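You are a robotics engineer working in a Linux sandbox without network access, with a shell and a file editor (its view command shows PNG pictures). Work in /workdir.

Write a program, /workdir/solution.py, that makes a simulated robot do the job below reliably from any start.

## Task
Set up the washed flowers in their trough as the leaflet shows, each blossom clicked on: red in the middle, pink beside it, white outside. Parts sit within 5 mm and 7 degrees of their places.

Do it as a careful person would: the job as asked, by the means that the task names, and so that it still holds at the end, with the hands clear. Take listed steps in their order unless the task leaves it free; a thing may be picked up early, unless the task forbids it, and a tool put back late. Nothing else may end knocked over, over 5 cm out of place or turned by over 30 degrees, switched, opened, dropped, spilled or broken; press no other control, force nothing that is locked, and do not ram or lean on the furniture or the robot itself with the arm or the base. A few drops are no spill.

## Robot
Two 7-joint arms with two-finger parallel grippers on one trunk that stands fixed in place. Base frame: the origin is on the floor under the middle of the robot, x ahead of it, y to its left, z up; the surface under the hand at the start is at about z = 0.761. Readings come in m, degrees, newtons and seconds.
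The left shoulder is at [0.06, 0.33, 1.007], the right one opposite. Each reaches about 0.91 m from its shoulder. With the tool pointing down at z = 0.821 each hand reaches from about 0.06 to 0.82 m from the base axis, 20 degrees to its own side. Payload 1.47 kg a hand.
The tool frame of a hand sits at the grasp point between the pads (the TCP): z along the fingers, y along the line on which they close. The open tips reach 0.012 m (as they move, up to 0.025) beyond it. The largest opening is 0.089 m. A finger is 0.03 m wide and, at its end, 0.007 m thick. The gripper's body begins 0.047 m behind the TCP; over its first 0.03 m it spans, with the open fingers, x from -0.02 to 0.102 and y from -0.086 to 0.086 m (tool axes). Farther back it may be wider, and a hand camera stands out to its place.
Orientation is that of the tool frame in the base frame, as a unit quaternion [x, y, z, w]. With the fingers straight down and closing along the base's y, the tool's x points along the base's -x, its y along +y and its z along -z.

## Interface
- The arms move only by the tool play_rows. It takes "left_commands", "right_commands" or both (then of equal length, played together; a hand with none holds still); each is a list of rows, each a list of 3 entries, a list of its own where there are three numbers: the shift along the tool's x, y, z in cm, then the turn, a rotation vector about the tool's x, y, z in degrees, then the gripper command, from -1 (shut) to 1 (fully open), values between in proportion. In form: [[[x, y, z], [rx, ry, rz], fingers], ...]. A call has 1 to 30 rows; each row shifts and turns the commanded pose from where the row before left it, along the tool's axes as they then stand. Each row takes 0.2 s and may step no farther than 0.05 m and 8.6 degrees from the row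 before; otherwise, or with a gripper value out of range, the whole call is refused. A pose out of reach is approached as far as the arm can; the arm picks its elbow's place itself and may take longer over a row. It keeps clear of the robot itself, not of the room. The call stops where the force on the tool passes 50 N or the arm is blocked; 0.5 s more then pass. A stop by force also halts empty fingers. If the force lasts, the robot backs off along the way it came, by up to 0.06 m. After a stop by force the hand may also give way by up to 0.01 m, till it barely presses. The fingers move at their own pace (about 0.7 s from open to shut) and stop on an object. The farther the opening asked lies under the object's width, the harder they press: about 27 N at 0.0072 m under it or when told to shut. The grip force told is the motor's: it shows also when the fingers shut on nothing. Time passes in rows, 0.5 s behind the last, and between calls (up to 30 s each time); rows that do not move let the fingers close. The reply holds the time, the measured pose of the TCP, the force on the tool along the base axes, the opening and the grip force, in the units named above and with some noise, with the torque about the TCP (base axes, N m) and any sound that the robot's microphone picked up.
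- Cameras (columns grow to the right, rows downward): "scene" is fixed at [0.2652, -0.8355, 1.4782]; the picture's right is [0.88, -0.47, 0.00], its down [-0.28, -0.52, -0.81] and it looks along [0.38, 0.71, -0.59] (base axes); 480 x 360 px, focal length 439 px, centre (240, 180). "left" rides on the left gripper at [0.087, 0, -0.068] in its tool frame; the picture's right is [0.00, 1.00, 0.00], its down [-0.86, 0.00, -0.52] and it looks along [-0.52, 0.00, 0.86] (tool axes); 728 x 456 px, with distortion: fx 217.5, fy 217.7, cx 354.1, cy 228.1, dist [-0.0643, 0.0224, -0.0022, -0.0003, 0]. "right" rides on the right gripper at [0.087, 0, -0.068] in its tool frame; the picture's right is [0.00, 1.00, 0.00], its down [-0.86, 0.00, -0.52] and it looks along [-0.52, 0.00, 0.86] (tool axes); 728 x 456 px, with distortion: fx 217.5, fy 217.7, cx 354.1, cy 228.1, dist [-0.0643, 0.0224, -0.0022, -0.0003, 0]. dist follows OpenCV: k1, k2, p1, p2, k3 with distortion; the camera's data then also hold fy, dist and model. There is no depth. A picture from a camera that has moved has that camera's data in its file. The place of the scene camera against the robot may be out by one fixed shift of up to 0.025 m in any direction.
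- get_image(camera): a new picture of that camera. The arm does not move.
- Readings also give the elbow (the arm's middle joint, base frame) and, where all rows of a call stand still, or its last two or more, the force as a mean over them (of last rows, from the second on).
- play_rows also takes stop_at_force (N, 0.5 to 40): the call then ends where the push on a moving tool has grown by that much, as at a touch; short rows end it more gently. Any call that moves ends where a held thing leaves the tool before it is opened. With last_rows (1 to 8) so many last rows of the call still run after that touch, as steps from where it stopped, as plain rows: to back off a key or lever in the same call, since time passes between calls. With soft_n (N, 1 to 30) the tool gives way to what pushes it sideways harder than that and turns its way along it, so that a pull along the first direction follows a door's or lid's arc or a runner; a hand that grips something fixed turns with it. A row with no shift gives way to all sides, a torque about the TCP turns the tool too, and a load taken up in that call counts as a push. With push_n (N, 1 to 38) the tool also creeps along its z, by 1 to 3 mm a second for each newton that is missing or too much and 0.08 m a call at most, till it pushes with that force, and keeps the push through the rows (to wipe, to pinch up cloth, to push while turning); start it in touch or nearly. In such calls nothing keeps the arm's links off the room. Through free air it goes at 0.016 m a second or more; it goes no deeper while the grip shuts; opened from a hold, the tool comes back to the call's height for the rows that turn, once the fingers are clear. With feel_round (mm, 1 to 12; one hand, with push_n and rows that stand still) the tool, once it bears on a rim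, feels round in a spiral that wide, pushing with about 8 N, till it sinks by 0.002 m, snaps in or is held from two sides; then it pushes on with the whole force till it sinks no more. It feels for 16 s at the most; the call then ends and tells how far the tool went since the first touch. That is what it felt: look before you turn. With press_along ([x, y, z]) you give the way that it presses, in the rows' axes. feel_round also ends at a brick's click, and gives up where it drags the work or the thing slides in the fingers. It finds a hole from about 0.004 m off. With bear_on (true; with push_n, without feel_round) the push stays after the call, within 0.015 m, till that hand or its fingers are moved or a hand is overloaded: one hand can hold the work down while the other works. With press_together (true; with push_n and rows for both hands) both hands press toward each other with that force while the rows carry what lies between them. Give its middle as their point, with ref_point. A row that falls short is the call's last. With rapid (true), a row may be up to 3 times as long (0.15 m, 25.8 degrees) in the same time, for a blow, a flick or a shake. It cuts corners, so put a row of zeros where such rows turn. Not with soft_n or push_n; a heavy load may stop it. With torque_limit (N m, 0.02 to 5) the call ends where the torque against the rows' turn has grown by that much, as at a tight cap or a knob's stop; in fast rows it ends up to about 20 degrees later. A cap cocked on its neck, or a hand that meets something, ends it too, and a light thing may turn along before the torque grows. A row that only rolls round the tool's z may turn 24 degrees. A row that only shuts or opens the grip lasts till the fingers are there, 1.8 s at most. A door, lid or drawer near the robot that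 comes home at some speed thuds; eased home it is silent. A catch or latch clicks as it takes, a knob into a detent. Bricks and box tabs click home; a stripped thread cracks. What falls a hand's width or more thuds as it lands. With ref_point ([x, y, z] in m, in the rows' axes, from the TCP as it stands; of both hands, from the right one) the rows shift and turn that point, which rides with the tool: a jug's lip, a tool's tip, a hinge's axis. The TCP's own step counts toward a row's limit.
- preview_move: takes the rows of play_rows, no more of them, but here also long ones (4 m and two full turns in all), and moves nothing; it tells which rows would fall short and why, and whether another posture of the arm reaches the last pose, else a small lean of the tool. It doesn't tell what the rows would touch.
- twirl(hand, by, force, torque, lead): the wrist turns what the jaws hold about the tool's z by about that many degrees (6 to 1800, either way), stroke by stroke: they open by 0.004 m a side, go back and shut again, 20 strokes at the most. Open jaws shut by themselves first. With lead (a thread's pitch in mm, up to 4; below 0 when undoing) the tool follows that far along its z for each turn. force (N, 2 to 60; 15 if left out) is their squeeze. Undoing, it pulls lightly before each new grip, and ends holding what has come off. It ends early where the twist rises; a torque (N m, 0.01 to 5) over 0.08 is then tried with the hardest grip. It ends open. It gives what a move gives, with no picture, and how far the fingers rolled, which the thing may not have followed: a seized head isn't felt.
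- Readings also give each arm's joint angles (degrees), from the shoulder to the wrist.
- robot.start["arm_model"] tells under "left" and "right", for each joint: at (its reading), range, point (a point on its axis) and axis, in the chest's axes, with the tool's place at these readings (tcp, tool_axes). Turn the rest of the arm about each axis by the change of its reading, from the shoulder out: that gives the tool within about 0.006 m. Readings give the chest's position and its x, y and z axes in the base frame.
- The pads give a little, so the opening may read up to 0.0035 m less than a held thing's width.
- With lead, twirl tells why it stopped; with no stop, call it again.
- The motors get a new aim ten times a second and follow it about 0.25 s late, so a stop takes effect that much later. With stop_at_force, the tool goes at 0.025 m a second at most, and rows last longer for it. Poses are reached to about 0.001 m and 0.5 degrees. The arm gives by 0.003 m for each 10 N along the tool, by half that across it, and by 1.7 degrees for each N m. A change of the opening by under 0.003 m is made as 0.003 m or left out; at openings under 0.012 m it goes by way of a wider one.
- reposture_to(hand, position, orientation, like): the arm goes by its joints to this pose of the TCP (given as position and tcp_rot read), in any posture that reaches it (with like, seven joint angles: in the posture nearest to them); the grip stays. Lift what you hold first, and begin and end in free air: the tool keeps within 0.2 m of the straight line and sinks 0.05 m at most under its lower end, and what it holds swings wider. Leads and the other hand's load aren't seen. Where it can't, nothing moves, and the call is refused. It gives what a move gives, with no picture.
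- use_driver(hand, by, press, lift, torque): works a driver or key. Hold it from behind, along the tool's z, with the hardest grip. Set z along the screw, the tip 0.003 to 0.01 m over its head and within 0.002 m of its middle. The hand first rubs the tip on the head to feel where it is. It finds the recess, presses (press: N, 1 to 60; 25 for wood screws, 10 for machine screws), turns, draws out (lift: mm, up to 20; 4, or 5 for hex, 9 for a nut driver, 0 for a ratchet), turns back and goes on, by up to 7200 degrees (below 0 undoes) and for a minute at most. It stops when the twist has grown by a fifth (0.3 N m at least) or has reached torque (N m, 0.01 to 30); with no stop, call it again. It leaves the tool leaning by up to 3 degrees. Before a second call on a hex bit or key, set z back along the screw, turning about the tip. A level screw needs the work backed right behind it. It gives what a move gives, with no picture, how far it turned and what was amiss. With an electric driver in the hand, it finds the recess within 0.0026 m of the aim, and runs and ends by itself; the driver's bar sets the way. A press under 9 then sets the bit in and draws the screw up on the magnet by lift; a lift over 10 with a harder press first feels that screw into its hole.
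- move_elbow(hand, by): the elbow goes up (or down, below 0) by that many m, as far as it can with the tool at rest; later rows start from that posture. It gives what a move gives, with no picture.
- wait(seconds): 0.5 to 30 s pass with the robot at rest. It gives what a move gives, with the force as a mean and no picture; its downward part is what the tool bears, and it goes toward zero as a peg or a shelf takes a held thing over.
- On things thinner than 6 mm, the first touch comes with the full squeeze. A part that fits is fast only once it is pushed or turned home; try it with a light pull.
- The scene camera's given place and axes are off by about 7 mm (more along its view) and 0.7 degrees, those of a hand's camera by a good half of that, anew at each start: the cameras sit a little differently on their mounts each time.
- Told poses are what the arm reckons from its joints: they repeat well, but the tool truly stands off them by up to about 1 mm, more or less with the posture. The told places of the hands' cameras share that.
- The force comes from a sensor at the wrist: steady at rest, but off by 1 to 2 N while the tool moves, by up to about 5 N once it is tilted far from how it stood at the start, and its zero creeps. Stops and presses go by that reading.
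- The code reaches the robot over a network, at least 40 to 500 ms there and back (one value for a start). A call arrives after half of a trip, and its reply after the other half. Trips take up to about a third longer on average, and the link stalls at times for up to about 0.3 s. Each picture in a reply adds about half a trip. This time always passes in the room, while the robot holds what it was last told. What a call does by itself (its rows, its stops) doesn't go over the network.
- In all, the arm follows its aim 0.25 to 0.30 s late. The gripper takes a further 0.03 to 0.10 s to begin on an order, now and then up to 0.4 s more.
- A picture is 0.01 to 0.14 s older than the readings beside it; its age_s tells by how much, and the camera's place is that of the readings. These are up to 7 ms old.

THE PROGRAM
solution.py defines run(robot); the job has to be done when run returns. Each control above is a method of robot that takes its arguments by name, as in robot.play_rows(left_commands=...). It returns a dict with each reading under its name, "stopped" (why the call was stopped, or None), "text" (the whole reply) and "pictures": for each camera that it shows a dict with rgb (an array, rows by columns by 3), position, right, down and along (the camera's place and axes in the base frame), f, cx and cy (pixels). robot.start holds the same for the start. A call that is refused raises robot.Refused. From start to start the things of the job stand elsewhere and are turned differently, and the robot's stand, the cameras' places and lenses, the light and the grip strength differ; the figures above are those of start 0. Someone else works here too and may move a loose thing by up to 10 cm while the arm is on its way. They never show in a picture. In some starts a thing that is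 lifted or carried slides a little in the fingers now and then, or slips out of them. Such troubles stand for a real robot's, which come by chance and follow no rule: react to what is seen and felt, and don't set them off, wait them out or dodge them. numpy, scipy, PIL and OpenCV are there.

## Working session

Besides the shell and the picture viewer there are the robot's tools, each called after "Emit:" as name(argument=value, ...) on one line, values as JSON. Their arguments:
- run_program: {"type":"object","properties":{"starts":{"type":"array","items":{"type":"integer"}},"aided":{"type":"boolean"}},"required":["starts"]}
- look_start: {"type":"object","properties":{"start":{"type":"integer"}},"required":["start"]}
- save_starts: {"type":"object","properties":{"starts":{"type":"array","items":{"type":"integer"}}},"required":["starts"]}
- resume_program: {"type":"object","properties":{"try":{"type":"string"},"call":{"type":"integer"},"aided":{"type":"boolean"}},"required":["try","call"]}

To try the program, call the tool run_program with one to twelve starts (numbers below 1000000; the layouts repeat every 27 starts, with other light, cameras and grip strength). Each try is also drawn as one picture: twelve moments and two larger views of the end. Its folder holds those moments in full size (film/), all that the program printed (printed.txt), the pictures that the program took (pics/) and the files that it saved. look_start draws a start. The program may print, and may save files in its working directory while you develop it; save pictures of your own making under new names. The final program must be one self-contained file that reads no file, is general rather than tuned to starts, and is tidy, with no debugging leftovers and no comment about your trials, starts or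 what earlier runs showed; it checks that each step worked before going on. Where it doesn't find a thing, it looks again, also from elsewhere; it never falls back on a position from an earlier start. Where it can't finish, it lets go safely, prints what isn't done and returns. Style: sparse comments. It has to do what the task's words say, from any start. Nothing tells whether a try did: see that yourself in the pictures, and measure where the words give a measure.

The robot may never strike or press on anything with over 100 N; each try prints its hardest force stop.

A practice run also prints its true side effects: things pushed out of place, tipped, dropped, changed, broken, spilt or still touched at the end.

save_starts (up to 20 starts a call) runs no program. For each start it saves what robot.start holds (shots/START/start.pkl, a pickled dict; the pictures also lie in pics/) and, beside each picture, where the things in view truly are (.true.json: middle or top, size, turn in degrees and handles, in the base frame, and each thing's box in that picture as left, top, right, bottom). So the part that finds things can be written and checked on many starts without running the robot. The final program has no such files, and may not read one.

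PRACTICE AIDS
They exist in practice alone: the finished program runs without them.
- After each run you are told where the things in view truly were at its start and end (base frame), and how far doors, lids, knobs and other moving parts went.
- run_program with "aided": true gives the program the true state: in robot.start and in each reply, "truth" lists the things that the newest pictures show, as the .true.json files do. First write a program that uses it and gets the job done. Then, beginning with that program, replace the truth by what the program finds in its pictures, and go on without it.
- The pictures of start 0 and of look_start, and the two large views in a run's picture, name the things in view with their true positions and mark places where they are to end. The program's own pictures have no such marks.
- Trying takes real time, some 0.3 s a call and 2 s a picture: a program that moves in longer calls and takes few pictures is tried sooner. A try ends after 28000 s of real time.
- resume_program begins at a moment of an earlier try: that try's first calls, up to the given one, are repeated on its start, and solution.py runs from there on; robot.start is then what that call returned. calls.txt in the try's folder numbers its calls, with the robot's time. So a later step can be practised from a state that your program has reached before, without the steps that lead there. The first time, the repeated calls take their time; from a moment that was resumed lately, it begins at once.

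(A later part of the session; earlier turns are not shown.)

```bash
cd /workdir && wc -l src/*.py && cat src/40_parts.py
```

```text
  166 src/10_geometry.py
  342 src/20_arm.py
  247 src/30_view.py
   68 src/35_calib.py
  380 src/40_parts.py
  155 src/50_grips.py
  572 src/60_job.py
 1930 total
# ---------------------------------------------------------------- shapes of the parts
# The bench frame lies on the board under the trough's middle: x away from the robot, y along the trough.

RIM, RIM_RADIUS = np.array([25.1, 90.1, 42.6]) * MM, 3 * MM
RACKS = [(np.array([15, 265, 15]) * MM, np.array([14, 79, 15]) * MM),
         (np.array([-60, 265, 15]) * MM, np.array([14, 46.5, 15]) * MM)]
PEGS = np.array([(5, -170, 5), (5, -250, 5), (5, -330, 5), (-85, -210, 5), (-85, -290, 5)]) * MM
PLATE, PLATE_FOOT = np.array([20.7, 86.1, 11.1]) * MM, 2.3 * MM
MOUTHS = np.array([(0, 0, 74.7), (0, 34.4, 65.4), (0, -34.4, 65.4), (0, 68.4, 54.4), (0, -68.4, 54.4)]) * MM
TUBE_LEANS = np.array([0, 10.9, -10.9, 21, -21])
TUBE_AXES = np.array([turn(X, -lean) @ Z for lean in TUBE_LEANS])
TUBE_RADIUS, BORE_RADIUS, BORE_DEPTH = 7.75 * MM, 4.2 * MM, 39.5 * MM
STEM_LENGTH, STEM_RADIUS, SHOULDER, PIN_RADIUS = 160 * MM, 4 * MM, 150 * MM, 2.8 * MM
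SOCKET_RADIUS, MIDDLE_HEIGHT, HEAD_HEIGHT, LYING_TILT = 6.2 * MM, 20 * MM, 27 * MM, 56


def ring(centre, axis, radius, count, outward=1):
    frame = axis_pose(centre, axis)
    angles = np.linspace(0, 2 * np.pi, count, endpoint=False)
    radial = np.column_stack([np.cos(angles), np.sin(angles), 0 * angles])
    return moved_edges(frame, np.stack([radius * radial, np.cross(Z, radial), outward * radial], 1))


def rod_sides(a, b, radius, view, count):
    side = unit(np.cross(b - a, a - view.position))
    return np.vstack([edge(a + s * radius * side, b + s * radius * side, s * side, count) for s in (-1, 1)])


def rod_end(end, outward, radius, view, arc=35, count=5):
    """The part of a rod's end that stands out against what lies behind it."""
    sight = unit(end - view.position)
    front = unit(across(sight, outward)) * (-1 if sight @ outward > 0 else 1)
    angles = np.radians(np.linspace(-arc, arc, count))[:, None]
    radial = np.cos(angles) * front + np.sin(angles) * np.cross(outward, front)
    return np.stack([end + radius * radial, np.cross(outward, radial), np.tile(outward, (count, 1))], 1)


def sides_of(corner):
    """The sides of a level rectangle about the z axis, short of its corners: their ends and outward direction."""
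    for out, run in ((X, Y), (-X, Y), (Y, X), (-Y, X)):
        middle, half = corner * (out + Z), run * (corner - 6 * MM)
        yield middle - half, middle + half, out


def along(part, *millimetres):
    """Points on the axis of a stem or blossom, measured from its lower end."""
    return np.squeeze(part[:3, 3] + MM * np.array(millimetres, float)[:, None] * part[:3, 2])


STEM_BALLS = np.vstack([balls_along(3 * MM * Z, 157 * MM * Z, 4.5 * MM, 28),
                        MM * np.array([(0, 0, 82, 8), (0, 0, 93, 12), (0, 0, 106, 16), (0, 0, 118, 18),
                                       (0, 0, 128, 16)])])
TUBE_BALLS = np.vstack([balls_along(m - 5 * MM * a, m - m[2] / a[2] * a * 0.8, 8 * MM, 7) for m, a in zip(MOUTHS, TUBE_AXES)])
HOLDER_BALLS = np.vstack([TUBE_BALLS] + [balls_along((x, -0.082, 0.0062), (x, 0.082, 0.0062), 6 * MM, 21)
                                         for x in (-0.0165, -0.0055, 0.0055, 0.0165)])
BLOSSOM_BALLS = np.vstack([MM * np.array([(0, 0, 6, 7), (0, 0, 25, 14)]),
                           np.column_stack([ring(27 * MM * Z, Z, 14 * MM, 10)[:, 0], np.full(10, 10 * MM)])])


def trough_outline(bench, view):
    edges = np.vstack([rod_sides(*apply(bench, [a, b]), RIM_RADIUS, view, 19 if out[0] else 9) for a, b, out in sides_of(RIM)])
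    return edges[edges[:, 2, 2] > 0]


def holder_outline(holder, view):
    eye, plate, tubes, bores = apply(inverse(holder), view.position), [], [], []
    for a, b, out in sides_of(PLATE):
        down = (PLATE_FOOT - PLATE[2]) * Z
        near, above = (eye - a) @ out > 0, eye[2] > a[2]
        low = near == above
        plate.append(edge(a + low * down, b + low * down, (-Z if low else Z) if near else out, 12))
    for mouth, axis in zip(apply(holder, MOUTHS), TUBE_AXES @ holder[:3, :3].T):
        tubes += [rod_sides(mouth - 30 * MM * axis, mouth - 2 * MM * axis, TUBE_RADIUS, view, 7),
                  rod_end(mouth, axis, TUBE_RADIUS, view)]
        if unit(view.position - mouth) @ axis > 0.4:
            bores.append(ring(mouth, axis, BORE_RADIUS, 10))
    plate, tubes = moved_edges(holder, np.vstack(plate)), np.vstack(tubes)
    hidden = Obstacles(groups=[moved_balls(holder, TUBE_BALLS)]).hide(view.position, plate[:, 0])
    beside = tubes[:, 0] + 3.5 * MM * unit(across(tubes[:, 2], unit(tubes[:, 0] - view.position)))
    free = Obstacles(groups=[moved_balls(holder, HOLDER_BALLS)]).ranges(view.position, unit(beside - view.position)) > 2
    return np.vstack([plate[~hidden], tubes[free], *bores])


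def foot_outline(stem, view, top=64):
    return np.vstack([rod_sides(*along(stem, 2, top), STEM_RADIUS, view, 14),
                      rod_end(stem[:3, 3], -stem[:3, 2], STEM_RADIUS, view)])


def pin_outline(stem, view):
    return np.vstack([rod_sides(*along(stem, 141, 148), STEM_RADIUS, view, 4),
                      rod_sides(*along(stem, 152, 158), PIN_RADIUS, view, 5),
                      rod_end(along(stem, 160), stem[:3, 2], PIN_RADIUS, view)])


def stem_outline(stem, view):
    return np.vstack([foot_outline(stem, view), pin_outline(stem, view)])


def planted_outline(stem, view):
    return np.vstack([rod_sides(*along(stem, 45, 68), STEM_RADIUS, view, 9), pin_outline(stem, view)])


def socket_outline(blossom, view):
    edges = np.vstack([rod_sides(*along(blossom, 1, 10.5), SOCKET_RADIUS, view, 7),
                       rod_end(blossom[:3, 3], -blossom[:3, 2], SOCKET_RADIUS, view, 60, 9)])
    points = apply(inverse(blossom), edges[:, 0])
    sights = apply(inverse(blossom), view.position) - points
    at_petals = points + sights * ((24 * MM - points[:, 2]) / np.maximum(sights[:, 2], 1e-6))[:, None]
    return edges[norm(at_petals[:, :2], axis=1) > 24 * MM]


def flower_outline(stem, view):
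    return np.vstack([rod_sides(*along(stem, 45, 68), STEM_RADIUS, view, 9), socket_outline(raised(stem, SHOULDER), view)])


# ---------------------------------------------------------------- finding the parts

def plan_grid(frame, x_range, y_range, z, step):
    x, y = np.meshgrid(np.arange(*x_range, step), np.arange(*y_range, step), indexing="ij")
    return apply(frame, np.stack([x, y, np.full_like(x, z)], -1))


def best_placing(layers, yaws, step):
    """Slides weighted point patterns over maps; gives the best score, its cell and its yaw."""
    best = (-np.inf, None, None)
    for yaw in yaws:
        score = 0
        for image, points, weight in layers:
            cells = np.round(points @ turn(Z, yaw).T / step).astype(int)[:, :2]
            size = np.abs(cells).max(0)
            kernel = np.zeros(2 * size + 1, np.float32)
            np.add.at(kernel, tuple((cells + size).T), weight / len(cells))
            score = score + cv2.filter2D(image.astype(np.float32), -1, kernel, borderType=cv2.BORDER_REPLICATE)
        if score.max() > best[0]:
            best = (score.max(), np.unravel_index(score.argmax(), score.shape), yaw)
    return best


def border(centre, half, grow):
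    corners = centre + (half + grow) * np.array([(1, 1, 0), (1, -1, 0), (-1, -1, 0), (-1, 1, 0), (1, 1, 0)])
    return np.vstack([np.linspace(a, b, int(norm(b - a) / (2 * MM)) + 1) for a, b in zip(corners, corners[1:])])


def find_bench(view, surface):
    """A rough bench frame, from the trough's bright rim and the two wooden racks."""
    step = 2.5 * MM
    grid = plan_grid(np.eye(4), (0.3, 0.95), (-0.45, 0.7), surface + 0.048, step)
    light, warm = view.at("light", grid), view.at("warm", grid - 0.016 * Z)
    wood = ramp(warm - np.median(warm), 0.1, 0.45)
    layers = [(light, border(0, RIM, 0), 1), (light, border(0, RIM, 10 * MM), -1)]
    for centre, half in RACKS:
        layers += [(wood, border(centre, half, -7 * MM), 1), (wood, border(centre, half, 15 * MM), -1)]
    score, cell, yaw = best_placing(layers, np.arange(-30, 31, 2), step)
    return flat_pose(*grid[cell][:2], surface + 0.008, yaw) if score > 0.8 else None


def nearest(views, frame):
    """The half of the views that were taken closest to the frame."""
    return sorted(views, key=lambda view: norm(view.position - frame[:3, 3]))[:(len(views) + 1) // 2]


def sighted(view, room, channel, points):
    """A channel's values at the points, and whether the view has room to see them."""
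    pixels = view.project(points)
    return sample(getattr(view, channel), pixels), sample(room, pixels) > norm(points - view.position, axis=-1) - 4 * MM


def stem_scores(middles, axes, rooms):
    """How well stems at these places would explain the pictures."""
    core, bare, leafy, ends = np.linspace(3, 157, 20), [5, 20, 35, 50, 65, 155], [100, 110, 120], [-4, -9, 164, 169]
    sides = np.repeat([0, 1, -1, 1, -1, 0], [20, 6, 6, 3, 3, 4]) * 7.5 * MM
    heights = np.concatenate([core, bare, bare, leafy, leafy, ends]) * MM - STEM_LENGTH / 2
    weights = np.repeat([1 / 20, -0.4 / 12, 0.15 / 6, -0.3 / 4], [20, 12, 6, 4])
    total, count = 0, 1e-3
    for view, room in rooms.items():
        side = unit(np.cross(axes, middles - view.position))
        points = middles[:, None] + heights[:, None] * axes[:, None] + sides[:, None] * side[:, None]
        value, seen = sighted(view, room, "stem_like", points)
        seen = seen * np.where(weights > 0, 0.7 + value / 2, 1.2 - value / 2)
        total, count = total + seen * value, count + seen
    return (total / np.maximum(count, 2)) @ weights


def polish(score, places, axes, rounds, shift, lean, tries=24):
    """Random search that improves several guesses of a place and an axis at once."""
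    random, count = np.random.default_rng(0), len(places)
    for scale in np.geomspace(1, 0.15, rounds):
        noise = scale * random.normal(size=(count, tries, 7)) * (np.arange(tries) > 0)[:, None]
        new_places = places[:, None] + shift * (noise[..., :3] + 2 * noise[..., 6:] * axes[:, None])
        new_axes = unit(axes[:, None] + lean * noise[..., 3:6])
        scores = score(new_places.reshape(-1, 3), new_axes.reshape(-1, 3)).reshape(count, tries)
        best = np.arange(count), scores.argmax(1)
        places, axes = new_places[best], new_axes[best]
    return places, axes, scores[best]


def cloud_of(channel, rooms, floor, heights):
    """The points over a floor grid at which most views find the channel high."""
    cloud = []
    for z in heights:
        points, hits, count = floor.reshape(-1, 3) + z * Z, 0, 0
        for view, room in rooms.items():
            value, seen = sighted(view, room, channel, points)
            hits, count = hits + seen * value, count + seen
        cloud.append(points[(hits > 1.4) & (hits > 0.62 * count)])
    return np.vstack(cloud)


def holder_scores(frames, rooms):
    """How well holders at these frames would explain the pictures."""
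    tubes = np.vstack([MOUTHS - back * MM * TUBE_AXES for back in (5, 22)])
    solid = np.vstack([tubes, border(7 * MM * Z, PLATE, -4 * MM)[::12]])
    empty = np.vstack([tubes + 0.018 * X, tubes - 0.018 * X, MOUTHS + 0.012 * TUBE_AXES, border(0, PLATE, 8 * MM)[::12]])
    points, total, count = apply(frames, np.vstack([solid, empty])), 0, 0
    for view, room in rooms.items():
        value, seen = sighted(view, room, "holder_like", points)
        total, count = total + seen * value, count + seen
    likeness = total / np.maximum(count, 2)
    return likeness[:, :len(solid)].mean(1) - 0.7 * likeness[:, len(solid):].mean(1)


def holder_guess(rooms, body, random):
    """The holder's rough frame in a cloud of its points, however it stands or lies."""
    length = np.linalg.eigh(np.cov(body.T))[1][:, 2]
    upright = axis_pose(body.mean(0), length, np.cross(length, Z)) @ pose(turn(X, 90))
    frames = np.array([upright @ pose(turn(Y, roll)) for roll in range(0, 360, 30)])
    for scale in np.geomspace(8, 1, 16):
        trials = nudged(frames[:, None], scale * random.normal(size=(len(frames), 50, 6)) * (np.arange(50) > 0)[:, None])
        scores = holder_scores(trials.reshape(-1, 4, 4) @ pose(position=-0.025 * Z), rooms).reshape(-1, 50)
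        frames = trials[np.arange(len(frames)), scores.argmax(1)][np.argsort(-scores.max(1))[:int(1 + scale)]]
    return raised(frames[0], -0.025)


def find_holder(rooms, cloud):
    """Tries the densest parts of the cloud in turn; None if none of them is the holder."""
    random = np.random.default_rng(0)
    cloud = random.permutation(cloud)[:2000]
    for _ in range(12):
        close = cdist(cloud, cloud) < 0.09
        if close.sum(1).max(initial=0) < 30:
            break
        body = close[close.sum(1).argmax()]
        guess = holder_guess(rooms, cloud[body], random)
        fit = Fit(guess, holder_outline, nearest(rooms, guess), "dark", [4] * 6, 0.025)
        if fit.support > 0.45:
            return fit.frame
        cloud = cloud[~body]
    return None


def off_axis(points, part, low, high):
    """The distance of points from a stretch of a part's axis, given in millimetres."""
    local = apply(inverse(part), points)
    return norm(local - np.clip(local[..., 2:], low * MM, high * MM) * Z, axis=-1)


def same_stem(a, b):
    return (off_axis(along(a, *range(0, 161, 8)), b, 0, 160) < 9 * MM).mean() > 0.45


def stem_guesses(rooms, cloud, random):
    """Stems that would run through the cloud, each with its score."""
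    def score(middles, axes):
        return stem_scores(middles, axes, rooms)

    a, b = cloud[random.integers(len(cloud), size=(2, 40000))]
    fitting = np.flatnonzero(np.abs(norm(b - a, axis=1) - 0.1) < 0.06)[:2500]
    if len(fitting) < 10:
        return []
    a, b = a[fitting], b[fitting]
    axes = unit(b - a)
    middles = (a + b) / 2 + axes * ((STEM_LENGTH - norm(b - a, axis=1)) * random.uniform(-0.5, 0.5, len(a)))[:, None]
    scores, picks = score(middles, axes), []
    for _ in range(6):
        best = scores.argmax()
        picks.append(best)
        scores[(norm(middles - middles[best], axis=1) < 0.015) & (np.abs(axes @ axes[best]) > 0.97)] = -1
    middles, axes, scores = polish(score, np.vstack([middles[picks]] * 2), np.vstack([axes[picks], -axes[picks]]),
                                   16, 3 * MM, 0.05)
    return [(scores[i], axis_pose(middles[i] - STEM_LENGTH / 2 * axes[i], axes[i])) for i in np.argsort(-scores)]


def find_stems(rooms, cloud, most):
    """Finds the surest stem and blots it out of the rooms, then the next surest."""
    random, stems = np.random.default_rng(0), []
    for _ in range(most + 3):
        guesses = stem_guesses(rooms, cloud, random) if len(stems) < most and len(cloud) > 15 else []
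        guesses = [guess for score, guess in guesses[:4] if score > 0.6]
        if not guesses:
            break
        for guess in guesses:
            fit = Fit(guess, stem_outline, nearest(rooms, raised(guess, 0.08)), "green", [2, 2, 8, 2, 2, 0], STEM_LENGTH / 2)
            if fit.support > 0.45 and not any(same_stem(fit.frame, other) for other in stems):
                stems.append(fit.frame)
                for view, room in rooms.items():
                    view.blot(room, moved_balls(fit.frame, STEM_BALLS))
                break
        cloud = cloud[off_axis(cloud, fit.frame, 0, 160) > 8 * MM]
    return stems


def spheroid_cover(centres, axes, radius, half_height, eye, rays):
    """For each spheroid and each ray from the eye, one if they meet, fading out at the rim."""
    offsets, stretch = eye - centres, (radius / half_height) ** 2 - 1
    high, steep = (offsets * axes).sum(1, keepdims=True), axes @ rays.T
    ahead = (offsets + stretch * high * axes) @ rays.T
    miss = (offsets ** 2).sum(1, keepdims=True) + stretch * high ** 2 - ahead ** 2 / (1 + stretch * steep ** 2)
    return ramp(-miss / radius ** 2, -1.3, -0.7)


class Patch:
    """The rays of a view about a spot, each with its vote for petals and for a socket."""

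    def __init__(self, view, room, spot):
        self.eye = view.position
        self.blur = 6 * norm(spot - self.eye) / view.focal[0]
        grid = plan_grid(axis_pose(spot, spot - self.eye), (-0.049, 0.05), (-0.049, 0.05), 0, 3.5 * MM)
        (petal, seen), (green, _) = (sighted(view, room, channel, grid) for channel in ("petal_like", "stem_like"))
        radii = norm(grid - spot, axis=-1)
        kept, self.share = seen & (radii < 0.05), seen[radii < 0.02].mean()
        self.rays = unit(grid[kept] - self.eye)
        self.petal, self.socket = 0.02 * (petal - 0.6)[kept], 0.16 * (green - 1.3 * blurred(green, 3.5) - 0.15)[kept]

    def votes(self, middles, axes):
        heads = middles + (HEAD_HEIGHT - MIDDLE_HEIGHT) * axes
        head, aura = (spheroid_cover(heads, axes, 0.022 + more, 0.012 + more, self.eye, self.rays) for more in (0, self.blur))
        socket = spheroid_cover(middles - 0.014 * axes, axes, 7 * MM, 8 * MM, self.eye, self.rays)
        facing = ((self.eye - middles) * axes).sum(1, keepdims=True) > 0
        socket *= 1 - head * facing
        return (aura * (1 - socket)) @ self.petal + socket @ self.socket


def blossom_scores(middles, axes, patches):
    """How well blossoms at these places would explain the pictures."""
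    return sum(patch.votes(middles, axes) for patch in patches) / max(sum(patch.share for patch in patches), len(patches) ** 0.5)


def blossom_near(spot, rooms, scatter):
    """The likeliest blossom with its middle near the spot, and its score."""
    def score(middles, axes):
        return (blossom_scores(middles, axes, patches) + 0.05 * ramp(np.abs(axes[:, 2]), 0.95, 1)
                - ramp(norm(middles - spot, axis=1), 0.014, 0.03))

    patches = [Patch(view, room, spot) for view, room in rooms.items()]
    axes = np.array([Z] * 3 + [-Z] * 2 + [turn(Z, heading) @ turn(Y, LYING_TILT) @ Z for heading in range(0, 360, 30)])
    middles, axes, scores = polish(score, np.tile(spot, (len(axes), 1)), axes, 6, scatter, 0.15, 16)
    best = np.argsort(-scores)[:3]
    middles, axes, scores = polish(score, middles[best], axes[best], 10, 2 * MM, 0.15, 16)
    middle, axis = middles[scores.argmax()], axes[scores.argmax()]
    settling = next((rest - angle(axis, Z) for rest in (0, LYING_TILT, 180) if abs(rest - angle(axis, Z)) < 24), 0)
    return scores.max(), raised(axis_pose(middle, turn(unit(np.cross(Z, axis)), settling) @ axis, Z), -MIDDLE_HEIGHT)


def find_blossoms(rooms, floor, world):
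    """Places over the floor grid that look like blossoms, each with its score."""
    grid, hits, count = floor + 0.022 * Z, 0, 0
    for view, room in rooms.items():
        value, seen = sighted(view, room, "petal_like", grid)
        hits, count = hits + seen * value, count + seen
    likeness = blurred(hits / np.maximum(count, 2.5), 2)
    peaks = (likeness == ndimage.maximum_filter(likeness, 7)) & (likeness > 0.5)
    spots = grid[peaks][np.argsort(-likeness[peaks])]
    spots = spots[world.gaps(np.insert(spots, 3, 10 * MM, axis=1)) > 0]
    finds = [blossom_near(spot - 4 * MM * Z, rooms, 7 * MM) for spot in spots[:16]]
    return [(score, frame) for score, frame in finds if score > 0.45 and world.gap(np.array([(*along(frame, 20), 5 * MM)])) > 0]


def petal_spots(blossom, *radii):
    return apply(blossom, np.vstack([ring(HEAD_HEIGHT * Z, Z, radius * MM, 12)[:, 0] for radius in radii]))


def petal_colour(blossom, views, hiders=Obstacles()):
    spots = petal_spots(blossom, 5, 12)
    colours = 2 + np.vstack([view.at("rgb", spots)[view.shows(spots) & ~hiders.hide(view.position, spots)] / view.arm.tint
                             for view in views])
    redness = np.log(colours[:, 0] / colours[:, 1])
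    rosy = redness[redness > 0.27]
    return "white" if len(rosy) <= 0.4 * len(redness) else "red" if np.median(rosy) > 0.9 else "pink"
```

```bash
cd /workdir && cat src/60_job.py
```

```text
# ---------------------------------------------------------------- the job

def block(x, y, z):
    low, high = MM * np.transpose([x, y, z])
    return pose(position=(low + high) / 2), (high - low) / 2


SURFACE = 0.761
TROUGH_FLOOR = 6 * MM
STEM_SLIDE = 20 * MM  # a stem that is let go this far above its seat slides home by itself
STEM_SAG = 0.14
FURNITURE = [
    block((-205, 700), (-700, 590), (-90, -8)), block((-185, 65), (-380, 380), (-8, 0)),  # table, board
    block((22, 28), (-93, 93), (0, 45)), block((-28, -22), (-93, 93), (0, 45)),  # trough
    block((-28, 28), (87, 93), (0, 45)), block((-28, 28), (-93, -87), (0, 45)),
    block((27, 34), (-65, 65), (0, 8)), block((-34, -27), (-65, 65), (0, 8)),  # its cleats
    block((-18, 18), (92, 99), (0, 8)), block((-18, 18), (-99, -92), (0, 8)),
    *[(pose(position=centre), half) for centre, half in RACKS],
    *[(pose(position=peg), np.array([3, 3, 5]) * MM) for peg in PEGS],
    block((82, 88), (-122, 153), (-8, 17)), block((82, 420), (147, 153), (-8, 17)),  # tray
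    block((82, 420), (-122, -116), (-8, 17)), block((82, 420), (-122, 153), (-8, -4)),
    block((160, 295), (-20, 120), (-8, 22)), block((330, 430), (-100, 0), (-8, 265)),  # cloth, bottle
    (pose(turn(Y, 20), (0.225, -0.36, 0.11)), np.array([0.085, 0.225, 0.15])),  # leaflet
    block((-400, 700), (605, 900), (-700, 1200))]  # wardrobe
DOME = np.array([turn(Z, heading) @ turn(Y, -rise) @ X for rise in range(8, 89, 10)
                 for heading in np.arange(0, 360, 12 / np.cos(np.radians(rise)))])
# Each is a spot on the bench, the camera's distance, and the tool's heading and lean.
SIGHTS = {"left": [((0, 0, 0.045), 0.2, 5, -8), ((-0.05, 0, 0.02), 0.26, 5, 30), ((-0.12, 0.2, 0), 0.29, 10, -10),
                   ((0.02, 0.2, 0), 0.29, 10, -10), ((-0.05, 0.33, 0), 0.29, 30, 0), ((-0.05, 0.3, 0), 0.29, -100, -5),
                   ((-0.05, 0.1, 0), 0.29, -80, 5)],
          "right": [((0, 0, 0.045), 0.2, -5, -8), ((-0.06, -0.28, 0.02), 0.28, -15, -10),
                    ((-0.08, -0.27, 0.02), 0.26, -70, 45), ((-0.06, -0.27, 0.02), 0.26, -20, 47),
                    ((-0.06, -0.25, 0.02), 0.26, 35, 47), ((-0.07, -0.25, 0.02), 0.27, 85, 47),
                    ((-0.05, -0.1, 0.02), 0.26, 80, 5), ((-0.08, -0.33, 0), 0.29, 140, -5)]}
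PLACES = ["middle", "inner left", "inner right", "outer left", "outer right"]
COLOURS = ["red", "pink", "pink", "white", "white"]
TRIES = 10


class Job:
    def __init__(self, robot):
        readings = dict(robot.start)
        self.arms = self.left, self.right = Arm(robot, "left", readings), Arm(robot, "right", readings)
        self.left.other, self.right.other = self.right, self.left
        self.bench = self.holder = self.origin = None
        self.loose, self.planted, self.crowned, self.decoys = [], {}, {}, []
        self.random = np.random.default_rng(0)
        self.oriented, self.straight, self.setbacks = False, False, 0

    def fitted(self):
        return [part for part in (self.holder, *self.planted.values(), *self.crowned.values()) if part]

    def world(self, *without):
        if self.bench is None:
            return Obstacles([block((250, 1400), (-1000, 1000), (0, 900)), block((700, 1400), (-1000, 1000), (0, 1050))])
        return Obstacles([(self.bench @ frame, half) for frame, half in FURNITURE],
                         [part.balls for part in self.loose + self.fitted() if part not in without])

    def whim(self, *shape):
        """Noise that makes a repeated attempt differ from the one that failed."""
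        return self.random.uniform(-1, 1, shape) * min(self.setbacks, 2) / 2

    # ------------------------------------------------------------ moving and looking

    def go(self, arm, targets, costs=None):
        """Goes to the handiest of the targets, by default the earliest; False if none can be had."""
        world = self.world()
        joints, strain = arm.reachable(targets, world.plus(arm.other.space()))
        costs = strain + (0.15 * np.arange(len(targets)) if costs is None else costs)
        return any(arm.travel(targets[i], joints[i], world) for i in np.argsort(costs)[:5] if np.isfinite(costs[i]))

    def park(self, arm, insist=True):
        """Takes the arm aside; if the other one bars its way and is not at work, that one goes first."""
        side = 1 if arm is self.left else -1
        spots = [pose(turn(Z, side * heading) @ DOWN, (0.42, side * 0.4, z)) for z in (1.04, 1.12) for heading in (50, 130, -70)]
        return self.go(arm, spots) or (insist and not len(arm.other.claim) and self.park(arm.other, False)
                                       and self.go(arm, spots))

    def approach(self, arm, reach):
        arm.claim = NO_BALLS
        ends = [reach.joints, arm.kinematics.solve([reach.tool], [reach.joints], 10)[0][0]]
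        crowded = Obstacles(groups=arm.other.balls()).gap(arm.balls(ends)).min() < 0.04
        if crowded or not arm.travel(reach.hover, reach.joints, self.world()):
            if not (self.park(arm.other) and arm.travel(reach.hover, reach.joints, self.world())):
                raise Setback(f"the {arm.side} arm has no clear way")
        deepest = shifted(reach.tool, -STEM_SLIDE * Z)
        arm.claim = np.vstack([*arm.balls(ends), *moved_balls(np.array([deepest, raised(deepest, -0.05)]), BODY_BALLS)])

    def hiders(self, arm, *subjects):
        return self.world(*subjects).plus(moved_balls(arm.other.frame, hand_balls(arm.other.width)))

    def look(self, arm, *subjects):
        view = arm.look()
        view.hiders = self.hiders(arm, *subjects)
        return view

    def overlook(self, arm, spot, distance, heading, lean):
        heading += np.degrees(np.arctan2(self.bench[1, 0], self.bench[0, 0])) + 15 * self.whim()
        spot = apply(self.bench, spot + self.whim(3) * [0.05, 0.05, 0])
        targets = [viewpoint(spot, far * distance, heading + swerve, lean + more)
                   for far, more in ((1, 0), (1, 12), (1.3, 0), (1, 25), (1.3, 20), (1.7, 12)) for swerve in (0, 15, -15)]
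        return [arm.look()] if self.go(arm, targets) else []

    def peer(self, arm, spots, axis, rises, earlier, subject):
        """Looks at the spots from close by, from a side about the axis that the earlier views have not had."""
        hiders, target, distance = self.hiders(arm, subject).padded(4 * MM), spots.mean(0), 0.17
        rise = np.degrees(np.arcsin(DOME @ axis))
        costs = ((rise - np.clip(rise, *rises)) / 10) ** 2 + 2 * np.abs(DOME[:, 2] - 0.8) + self.whim(len(DOME))
        costs += [8 * hiders.hide(target + distance * way, spots).mean() for way in DOME]
        for view in earlier:
            way = unit(view.position - target)
            costs += 3 * np.maximum(0, np.abs(unit(across(DOME, axis)) @ unit(across(way, axis))) - 0.45)
            costs += 2 * (DOME @ way > 0.97)
        eye = inverse(axis_pose(LENS, SIGHT))
        for count, batch in enumerate(np.split(np.argsort(costs)[:72], 6)):
            if count == 1 and not arm.other.held:
                self.park(arm.other)
            world = self.world().plus(arm.other.space())
            options = [(costs[i] + 3 * (far - 1), axis_pose(target + far * distance * DOME[i], -DOME[i])
                        @ pose(turn(Z, roll)) @ eye) for i in batch for far in (1, 1.2, 1.45) for roll in range(0, 360, 40)]
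            prices, tools = map(np.array, zip(*options))
            order = np.argsort(prices)
            clear = order[world.gap(moved_balls(tools[order], hand_balls(arm.width))) > 0.014][:100]
            if len(clear) and self.go(arm, tools[clear], prices[clear]):
                return self.look(arm, subject)
        raise Setback(f"the {arm.side} camera has no clear view")

    def inspect(self, arm, part, views=()):
        """Measures a part from two sides; False if it is not there."""
        views = list(views)
        while True:
            if len(views) > 1:
                fit = part.refit(views, len(views) - 1)
                if pinned_down(fit, apart=30 if len(views) < 4 else 8) and (fit.support > 0.6 or len(views) > 2):
                    part.frame = fit.frame
                    return True
                if len(views) > 3 or len(views) > 2 and not fit.views:
                    return False
            views.append(self.peer(arm, apply(part.frame, part.marks), part.frame[:3, 2], part.rises, views, part))

    # ------------------------------------------------------------ surveying

    def tour(self, arm, with_fingers=False):
        self.clear_hand(arm)
        self.clear_hand(arm.other)
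        self.park(arm.other)
        arm.grip(SLIM_OPENING)
        views = self.overlook(arm, *SIGHTS[arm.side][0])
        if with_fingers:
            for opening in (FULL_OPENING, 0.02):
                arm.grip(opening)
                views.append(arm.look())
            arm.grip(SLIM_OPENING)
        return views + [view for sight in SIGHTS[arm.side][1:] for view in self.overlook(arm, *sight)]

    def place_bench(self, frame):
        for part in self.fitted():
            part.frame = frame @ inverse(self.bench) @ part.frame
        self.bench = frame

    def get_bearings(self):
        """Finds the bench from high up, then calibrates both hand cameras on a tour of it."""
        self.park(self.right)
        spot = np.array([0.58, 0.12, SURFACE]) + self.whim(3) * [0.08, 0.15, 0]
        self.go(self.left, [viewpoint(spot, 0.39, heading, lean) for lean in (5, 20) for heading in (5, 20)])
        frame = find_bench(self.left.look(), SURFACE)
        if frame is None:
            raise Setback("the trough was not found")
        self.place_bench(frame)
        tours = {arm: self.tour(arm, with_fingers=True) for arm in self.arms}
        for arm, views in tours.items():
            calibrate(arm, views)
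            balance(arm, views, self.bench)
        self.take_stock([view for views in tours.values() for view in views if view.opening < 0.015])

    def survey(self):
        self.take_stock(self.tour(self.left) + self.tour(self.right))

    def spot_trough(self, views):
        close = [view for view in views if norm(view.position - self.bench[:3, 3]) < 0.37]
        hiders = Obstacles(groups=[part.balls for part in self.fitted()])
        fit = Fit(self.bench, trough_outline, close, "light", [6, 6, 8, 0, 0, 2], hiders=hiders)
        self.oriented = pinned_down(fit)
        if not self.oriented:
            raise Setback("the trough was not seen clearly")
        self.place_bench(fit.frame)

    def rooms(self, views):
        """How far each view sees at each pixel, with the flowers that are in place blotted out."""
        rooms = {}
        for view in views:
            view.hiders = self.world()
            rooms[view] = view.room(0.5)
            for part in (*self.planted.values(), *self.crowned.values()):
                view.blot(rooms[view], grown(part.balls, 2 * MM))
        return rooms

    def take_stock(self, views):
        """Finds the parts that are still loose."""
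        self.spot_trough(views)
        self.loose = []
        floor = plan_grid(self.bench, (-0.3, 0.3), (-0.56, 0.58), 0, 4 * MM)
        if not self.holder:
            self.spot_holder(self.rooms(views), floor)
        rooms = self.rooms(views)
        if len(self.planted) < 5:
            self.spot_stems(rooms, floor)
        self.spot_blossoms(rooms, floor)

    def spot_stems(self, rooms, floor):
        cloud = cloud_of("stem_like", rooms, floor, np.r_[-4:50:5, 55:170:12] * MM)
        seats = {slot: self.stem_seat(slot, STEM_SAG) for slot in range(5) if self.holder}
        for stem in find_stems(rooms, cloud, 5 - len(self.planted)):
            slot = next((slot for slot, seat in seats.items() if same_stem(stem, seat)), None)
            if slot is None:
                self.loose.append(Stem(stem))
            elif slot not in self.planted:
                self.planted[slot] = PlantedStem(PlantedStem(seats[slot]).refit(nearest(rooms, stem)).frame)

    def spot_holder(self, rooms, floor):
        frame = find_holder(rooms, cloud_of("holder_like", rooms, floor, np.arange(4, 120, 6) * MM))
        if frame is not None and self.is_seated(frame):
            self.holder = SeatedHolder(SeatedHolder(self.holder_seat).refit(nearest(rooms, frame)).frame)
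        elif frame is not None:
            self.loose.append(Holder(frame))

    def spot_blossoms(self, rooms, floor):
        def trust(entry):
            score, frame = entry
            socket = Fit(frame, socket_outline, nearest(rooms, frame), "green", [3, 3, 3, 5, 5, 0], 6 * MM)
            stems = [part for part in self.loose if part.name == "stem" and off_axis(frame[:3, 3], part.frame, 0, 160) < 0.02]
            decoys = [decoy for decoy in self.decoys if norm(decoy - along(frame, 20)) < 0.025]
            return score + 0.5 * socket.support - 0.4 * len(stems + decoys)

        wanted, frames = [colour for slot, colour in enumerate(COLOURS) if slot not in self.crowned], []
        for _, frame in sorted(find_blossoms(rooms, floor, self.world()), key=trust, reverse=True):
            if all(norm(along(frame, 20) - along(other, 20)) > 0.032 for other in frames):
                frames.append(frame)
        for frame in frames:
            others = Obstacles(groups=[moved_balls(other, BLOSSOM_BALLS) for other in frames if other is not frame])
            colour = petal_colour(frame, rooms, others)
            if colour in wanted:
                wanted.remove(colour)
                self.loose.append(Blossom(frame, colour))

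    # ------------------------------------------------------------ planning

    def plan_to(self, goals, part, styles, arms, slack):
        """The cheapest way to bring the part to one of the goals, the earlier the better."""
        world, best = self.world(part), Plan()
        for arm in sorted(arms, key=lambda arm: norm(part.frame[:3, 3] - arm.kinematics.points[0])):
            for cost, variants in sorted(styles, key=lambda style: style[0]):
                cost += 1 + self.whim()
                variants = [(extra + abs(self.whim()), grip) for extra, grip in variants]
                pick = best_reach(arm, part, part.frame, variants, world, slack=slack) if cost + 1 < best.cost else Reach()
                for rank, goal in enumerate(goals):
                    if cost + pick.cost + rank < best.cost:
                        put = best_reach(arm, part, goal, [(0, pick.grip)], world, part.lead)
                        best = cheapest([best, Plan(cost + pick.cost + rank + put.cost, part, arm, pick, put, slack)])
        return best

    def free_places(self, part):
        """For each way that the part can rest, the roomiest place in front of the trough."""
        things = self.world(part)
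        things.boxes = things.boxes[2:]
        spots = np.array(list(product((-0.135, -0.11, -0.085), np.arange(-0.3, 0.31, 0.03))))
        places = []
        for rank, rest in enumerate(part.rests):
            frames = np.array([self.bench @ flat_pose(x, y, 0, 0) @ rest for x, y in spots])
< truncated lines 270-277 >
        plan.aside = True
        return plan

    def choose(self, parts, goal):
        """A plan for one of the parts, or for moving aside a part that is awkward or in the way."""
        covers = {part: [other for other in self.loose if isinstance(other, Stem) and other is not part
                         and part.lies_under(other)] for part in parts}
        free = [part for part in parts if not covers[part]]
        covered = [part for part in parts if covers[part]]
        on_top = [other for other in self.loose if other not in parts and any(other in c for c in covers.values())]
        beside = [other for other in self.loose if other not in parts
                  and Obstacles(groups=[part.balls for part in parts]).gap(other.balls) < 0.03]
        for slack, (fitting, moving) in product((0, 1.5, 5), ((free, free + on_top), (covered, covered + beside))):
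            plan = cheapest(self.plan_to([goal], part, part.styles, self.arms, slack) for part in fitting)
            if not plan.part:
                plan = cheapest(self.plan_aside(part, self.arms, slack) for part in moving)
            if plan.part:
                return plan
        raise Setback(f"the {parts[0].name} cannot be gripped")

    # ------------------------------------------------------------ handling

    def fetch(self, name, goal):
        """Picks up a loose part of that name and holds it over the goal; gives the arm and the goal, turned to suit."""
        for _ in range(4):
            if not any(part.name == name for part in self.loose):
                self.survey()
            parts = [part for part in self.loose if part.name == name]
            if not parts:
                raise Setback(f"no {name} was found")
            plan = self.choose(parts, goal)
            part, arm = plan.part, plan.arm
            if Obstacles(groups=arm.other.balls()).gap(part.balls) < 0.15:
                self.park(arm.other)
            arm.grip(min(part.opening, 0.03))
            if not self.inspect(arm, part):
                self.decoys.append(along(part.frame, 20))
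                raise Setback(f"the {part.name} is not where it was seen")
            planner = partial(self.plan_aside, part) if plan.aside else partial(self.plan_to, [goal], part, part.styles)
            plan = planner([arm], plan.slack + 1)
            if plan.part:
                self.take(arm, part, plan.pick)
                self.approach(arm, plan.put)
                if not plan.aside:
                    return arm, plan.put.tool @ inverse(plan.put.grip)
                self.set_down(arm, plan.put.tool)
        raise Setback(f"the {name} could not be picked up")

    def take(self, arm, part, pick):
        self.approach(arm, pick)
        arm.grip(part.opening)
        if not part.shown_in(self.look(arm, part)):
            raise Setback(f"the {part.name} is no longer under the hand")
        arm.line(pick.tool, 4 * MM, stop_at_force=7)
        if norm(arm.frame[:3, 3] - pick.tool[:3, 3]) < 5 * MM:
            arm.grip(0)
        if not part.widths[0] < arm.width < part.widths[1]:
            arm.grip(part.opening)
            arm.line(pick.hover, 0.01)
            raise Setback(f"the fingers did not get hold of the {part.name}")
        self.loose.remove(part)
        arm.hold(part, pick.tool @ inverse(pick.grip))
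        self.origin = Reach(0, arm.aim, shifted(arm.aim, 0.07 * Z), pick.joints)
        arm.line(self.origin.hover, 0.01)

    def let_go(self, arm):
        part, arm.held = arm.held, None
        part.frame = arm.frame @ arm.grasp
        arm.release(part.opening)

    def set_down(self, arm, tool):
        arm.line(shifted(tool, -2 * MM * Z), 3 * MM, stop_at_force=4)
        self.loose.append(arm.held)
        self.let_go(arm)

    def recover(self):
        """Puts down whatever is held and lifts the hands clear."""
        for arm in self.arms:
            arm.claim = NO_BALLS
            for _ in range(2):
                try:
                    self.clear_hand(arm)
                    break
                except SETBACKS as setback:
                    print(f"While clearing the {arm.side} hand, {setback}.")

    def clear_hand(self, arm):
        arm.check_hold()
        if arm.held:
            part, variants = arm.held, [(0, inverse(arm.grasp))]
            puts = (best_reach(arm, part, place, variants, self.world(), part.lead) for place in self.free_places(part))
            put = next((put for put in puts if np.isfinite(put.cost)), self.origin)
            self.approach(arm, put)
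            self.set_down(arm, put.tool)
        elif arm.opening == 0:
            arm.release(arm.width + 0.016)

    # ------------------------------------------------------------ fitting

    def align(self, arm, base, goal, measure, spots, rises, gap):
        """Lines the held part up `gap` over its seat, both as the cameras see them; gives that seat.

        `measure(held frame, base frame, views)` fits the held part and the thing that takes it."""
        subject, base = (base, base.frame) if isinstance(base, Part) else (None, base)
        seat, watchers = inverse(base) @ goal, [] if isinstance(arm.held, Blossom) else [arm]
        for again in range(3):
            views, fits = [self.look(watcher, subject) for watcher in watchers + [arm.other][:again]], ()
            while len(views) < 2 or not pinned_down(*(fits := measure(arm.load, base, views))):
                if len(views) > 4:
                    raise Setback(f"the {arm.held.name} and its seat were not seen clearly")
                views.append(self.peer(arm.other, spots, goal[:3, 2], rises, views, subject))
                arm.check_hold()
            sound = [view for view in fits[0].views if view in fits[1].views]
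            held, base = (fit.frame for fit in (fits if sound == views else measure(arm.load, base, sound)))
            arm.hold(arm.held, held)
            shift, twist = step_between(held, raised(base @ seat, gap))
            if norm(twist) > 25:
                raise Setback(f"the {arm.held.name} has turned in the fingers")
            if not all(arm.carry(raised(base @ seat, height), 4 * MM, stop_at_force=5)
                       for height in (max(gap, gap - shift[2]), gap)):
                arm.carry(raised(arm.load, 0.01), 4 * MM)
            elif norm(shift[:2]) < (2 if watchers else 6) * MM and norm(twist) < 6:
                break
        return base @ seat

    def lower(self, arm, seat, height, force=4):
        """Lowers the held part toward its seat until it touches; gives its height over the seat."""
        arm.carry(raised(seat, height), 1.4 * MM, stop_at_force=force)
        return arm.height_over(seat)

    @property
    def holder_seat(self):
        return raised(self.bench, TROUGH_FLOOR)

    def is_seated(self, holder):
        return norm(holder[:3, 3] - self.holder_seat[:3, 3]) < 5 * MM and angle(holder[:3, 2], Z) < 3

    def stem_seat(self, slot, sag=0.0):
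        """A stem's frame at the bottom of its tube; once let go, it leans farther by the share STEM_SAG."""
        return self.holder.frame @ raised(pose(turn(X, -(1 + sag) * TUBE_LEANS[slot]), MOUTHS[slot]), -BORE_DEPTH)

    def stands_in(self, stem, slot):
        return norm(along(stem, 40, 160) - along(self.stem_seat(slot, STEM_SAG), 40, 160), axis=1).max() < 9 * MM

    def slip_in(self, arm, seat):
        """Dips one end of the holder into the trough, feels for the end wall and lays it flat; False if it catches."""
        end = seat[:3, 1] * np.sign(seat[:3, 1] @ (arm.kinematics.points[0] - seat[:3, 3]))
        entry = axis_pose(seat[:3, 3] + 0.0385 * Z - 5 * MM * end, Z + 0.16 * end, seat[:3, 0])
        arm.carry(raised(entry, 0.022), 2 * MM)
        if self.lower(arm, entry, 0) > 3 * MM:
            return False
        arm.carry(shifted(entry, 8.5 * MM * end), MM, stop_at_force=3)
        arm.carry(shifted(arm.load, -0.02 * Z - 0.5 * MM * end), 1.4 * MM, stop_at_force=10)
        if step_between(arm.load, entry)[0][2] < 0.015:
            return False
        seat = shifted(seat, across(arm.load[:3, 3] - seat[:3, 3], Z))
        return any(self.lower(arm, seat, -MM, force) < 7 * MM for force in (5, 10))

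    def seat_holder(self):
        def measure(holder, bench, views):
            fit = Fit(holder, holder_outline, views, "dark", [3, 3, 3, 4, 4, 1.5], 0.06)
            hiders = Obstacles(groups=[moved_balls(fit.frame, HOLDER_BALLS)])
            return fit, Fit(bench, trough_outline, views, "light", [0.7, 0.7, 0.4, 0, 0, 0.3], 0.045, hiders)

        arm, goal = self.fetch("holder", self.holder_seat)
        spots = apply(self.bench, border(0.051 * Z, RIM, 2 * MM)[::12])
        for aside in (0, 1.3, -1.3, 2.6, -2.6):
            seat = self.align(arm, self.bench, goal, measure, spots, (30, 50), Holder.lead)
            self.park(arm.other)
            if self.slip_in(arm, shifted(seat, aside * MM * self.bench[:3, 0])):
                break
            arm.carry(shifted(arm.load, (seat[2, 3] + Holder.lead - arm.load[2, 3]) * Z), 4 * MM)
            arm.carry(raised(seat, Holder.lead), 4 * MM)
        else:
            raise Setback("the holder does not go into the trough")
        holder = SeatedHolder(self.holder_seat)
        self.loose.append(holder)
        self.let_go(arm)
        if not (self.inspect(arm, holder, [self.look(a, holder) for a in self.arms]) and self.is_seated(holder.frame)):
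            raise Setback("the holder does not sit in the trough")
        self.holder = self.loose.pop()

    def plant(self, slot):
        def measure(stem, holder, views):
            return (Fit(stem, partial(foot_outline, top=45), views, "green", [4, 4, 6, 5, 5, 0], 0.035),
                    Fit(holder, holder_outline, views, "dark", [1.5, 1.5, 1.5, 0.4, 0.4, 0.6], 0.06))

        arm, goal = self.fetch("stem", raised(self.stem_seat(slot), STEM_SLIDE))
        goal = raised(goal, -STEM_SLIDE)
        for _ in range(3):
            seat = self.align(arm, self.holder, goal, measure, along(goal, *range(34, 80, 6)), (10, 30), 0.047)
            height = self.lower(arm, seat, STEM_SLIDE)
            if height > 0.028:
                arm.feel(-seat[:3, 2], 3, 8)
                height = self.lower(arm, seat, STEM_SLIDE)
            if height < 0.028:
                break
            arm.carry(raised(seat, 0.055), 5 * MM)
        else:
            raise Setback("the stem does not go into its tube")
        self.lower(arm, seat, next((h for h in np.arange(0, height, 2 * MM) if self.world().gap(moved_balls(
            raised(seat, h) @ inverse(arm.grasp), hand_balls(Stem.opening))) > 2 * MM), height))
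        stem = PlantedStem(self.stem_seat(slot, STEM_SAG))
        self.loose.append(stem)
        self.let_go(arm)
        if not (self.inspect(arm, stem, [self.look(a, stem) for a in self.arms]) and self.stands_in(stem.frame, slot)):
            raise Setback("the stem does not stand in its tube")
        self.planted[slot] = self.loose.pop()

    def crown(self, slot):
        def measure(blossom, stem, views):
            fit = Fit(blossom, socket_outline, views, "green", [4, 4, 4, 6, 6, 0], 0.01)
            hiders = Obstacles(groups=[moved_balls(fit.frame, BLOSSOM_BALLS)])
            return fit, Fit(stem, pin_outline, views, "green", [2.5, 2.5, 1.5, 0, 0, 0], hiders=hiders)

        stem = self.planted[slot]
        arm, goal = self.fetch(f"{COLOURS[slot]} blossom", raised(stem.frame, SHOULDER))
        arm.heard = ""
        for _ in range(3):
            seat = self.align(arm, stem, goal, measure, along(goal, -6, 2, 10, 18, 26, 34), (-15, 12), 0.018)
            if self.lower(arm, seat, -5 * MM) > 6 * MM:
                arm.feel(-seat[:3, 2], 4, 10)
            for force in (12, 24, 36) if -4 * MM < arm.height_over(seat) < 6 * MM else ():
                if "snap" not in arm.heard:
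                    self.lower(arm, seat, (2 - 0.8 * force) * MM, force)
            if "snap" in arm.heard:
                break
            arm.carry(raised(seat, 0.024), 4 * MM)
        else:
            raise Setback("the blossom does not click on")
        self.crowned[slot] = arm.held
        self.let_go(arm)

    def straighten(self):
        """The middle flower has play in its tube; if it leans, the fingers close on it where it should stand."""
        stem = self.planted[0] = CrownedStem(self.stem_seat(0))
        blossom = self.crowned[0]
        for _ in range(4):
            if not self.inspect(self.arms[self.setbacks % 2], stem):
                raise Setback("the middle flower was not seen clearly")
            self.straight = angle(stem.frame[:3, 2], Z) < 0.9
            if self.straight:
                return
            upright = axis_pose(along(stem.frame, 20), Z, unit(np.cross(stem.frame[:3, 2], Z)))
            blossom.frame, blossom.spins = raised(upright, SHOULDER - 20 * MM), (0, 180)
            plan = self.plan_to([blossom.frame], blossom, blossom.styles, self.arms, 1.5)
            if plan.part:
                self.approach(plan.arm, plan.pick)
                plan.arm.grip(blossom.opening)
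                if plan.arm.line(plan.pick.tool, 3 * MM, stop_at_force=3):
                    plan.arm.grip(0)
                plan.arm.release(blossom.opening)
        raise Setback("the middle flower leans")

    # ------------------------------------------------------------ the whole

    def steps_left(self):
        steps = [("holder in the trough", self.seat_holder)] * (not self.holder)
        steps += [(f"{PLACES[slot]} stem", partial(self.plant, slot)) for slot in range(5) if slot not in self.planted]
        steps += [(f"{PLACES[slot]} {COLOURS[slot]} blossom", partial(self.crown, slot))
                  for slot in range(5) if slot not in self.crowned]
        return steps + [("middle flower upright", self.straighten)] * (not self.straight)

    def work(self):
        while self.steps_left() and self.setbacks < TRIES:
            try:
                if not self.oriented:
                    self.get_bearings()
                elif self.setbacks:
                    self.survey()
                for name, step in self.steps_left()[:1]:
                    step()
                    print(f"Done: {name}.")
                self.setbacks = 0
            except SETBACKS as setback:
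                print(f"Setback: {setback}.")
                self.setbacks += 1
                self.recover()

    def withdraw(self):
        for arm in self.arms * 2:
            try:
                if arm.held:
                    self.set_down(arm, shifted(arm.aim, (self.bench[2, 3] - arm.aim[2, 3]) * Z))
                self.park(arm)
            except SETBACKS as setback:
                print(f"While withdrawing, {setback}.")


def run(robot):
    job = Job(robot)
    job.work()
    job.withdraw()
    left = [name for name, _ in job.steps_left()]
    print(f"Not done: {', '.join(left)}." if left else "The flowers are set up.")
```

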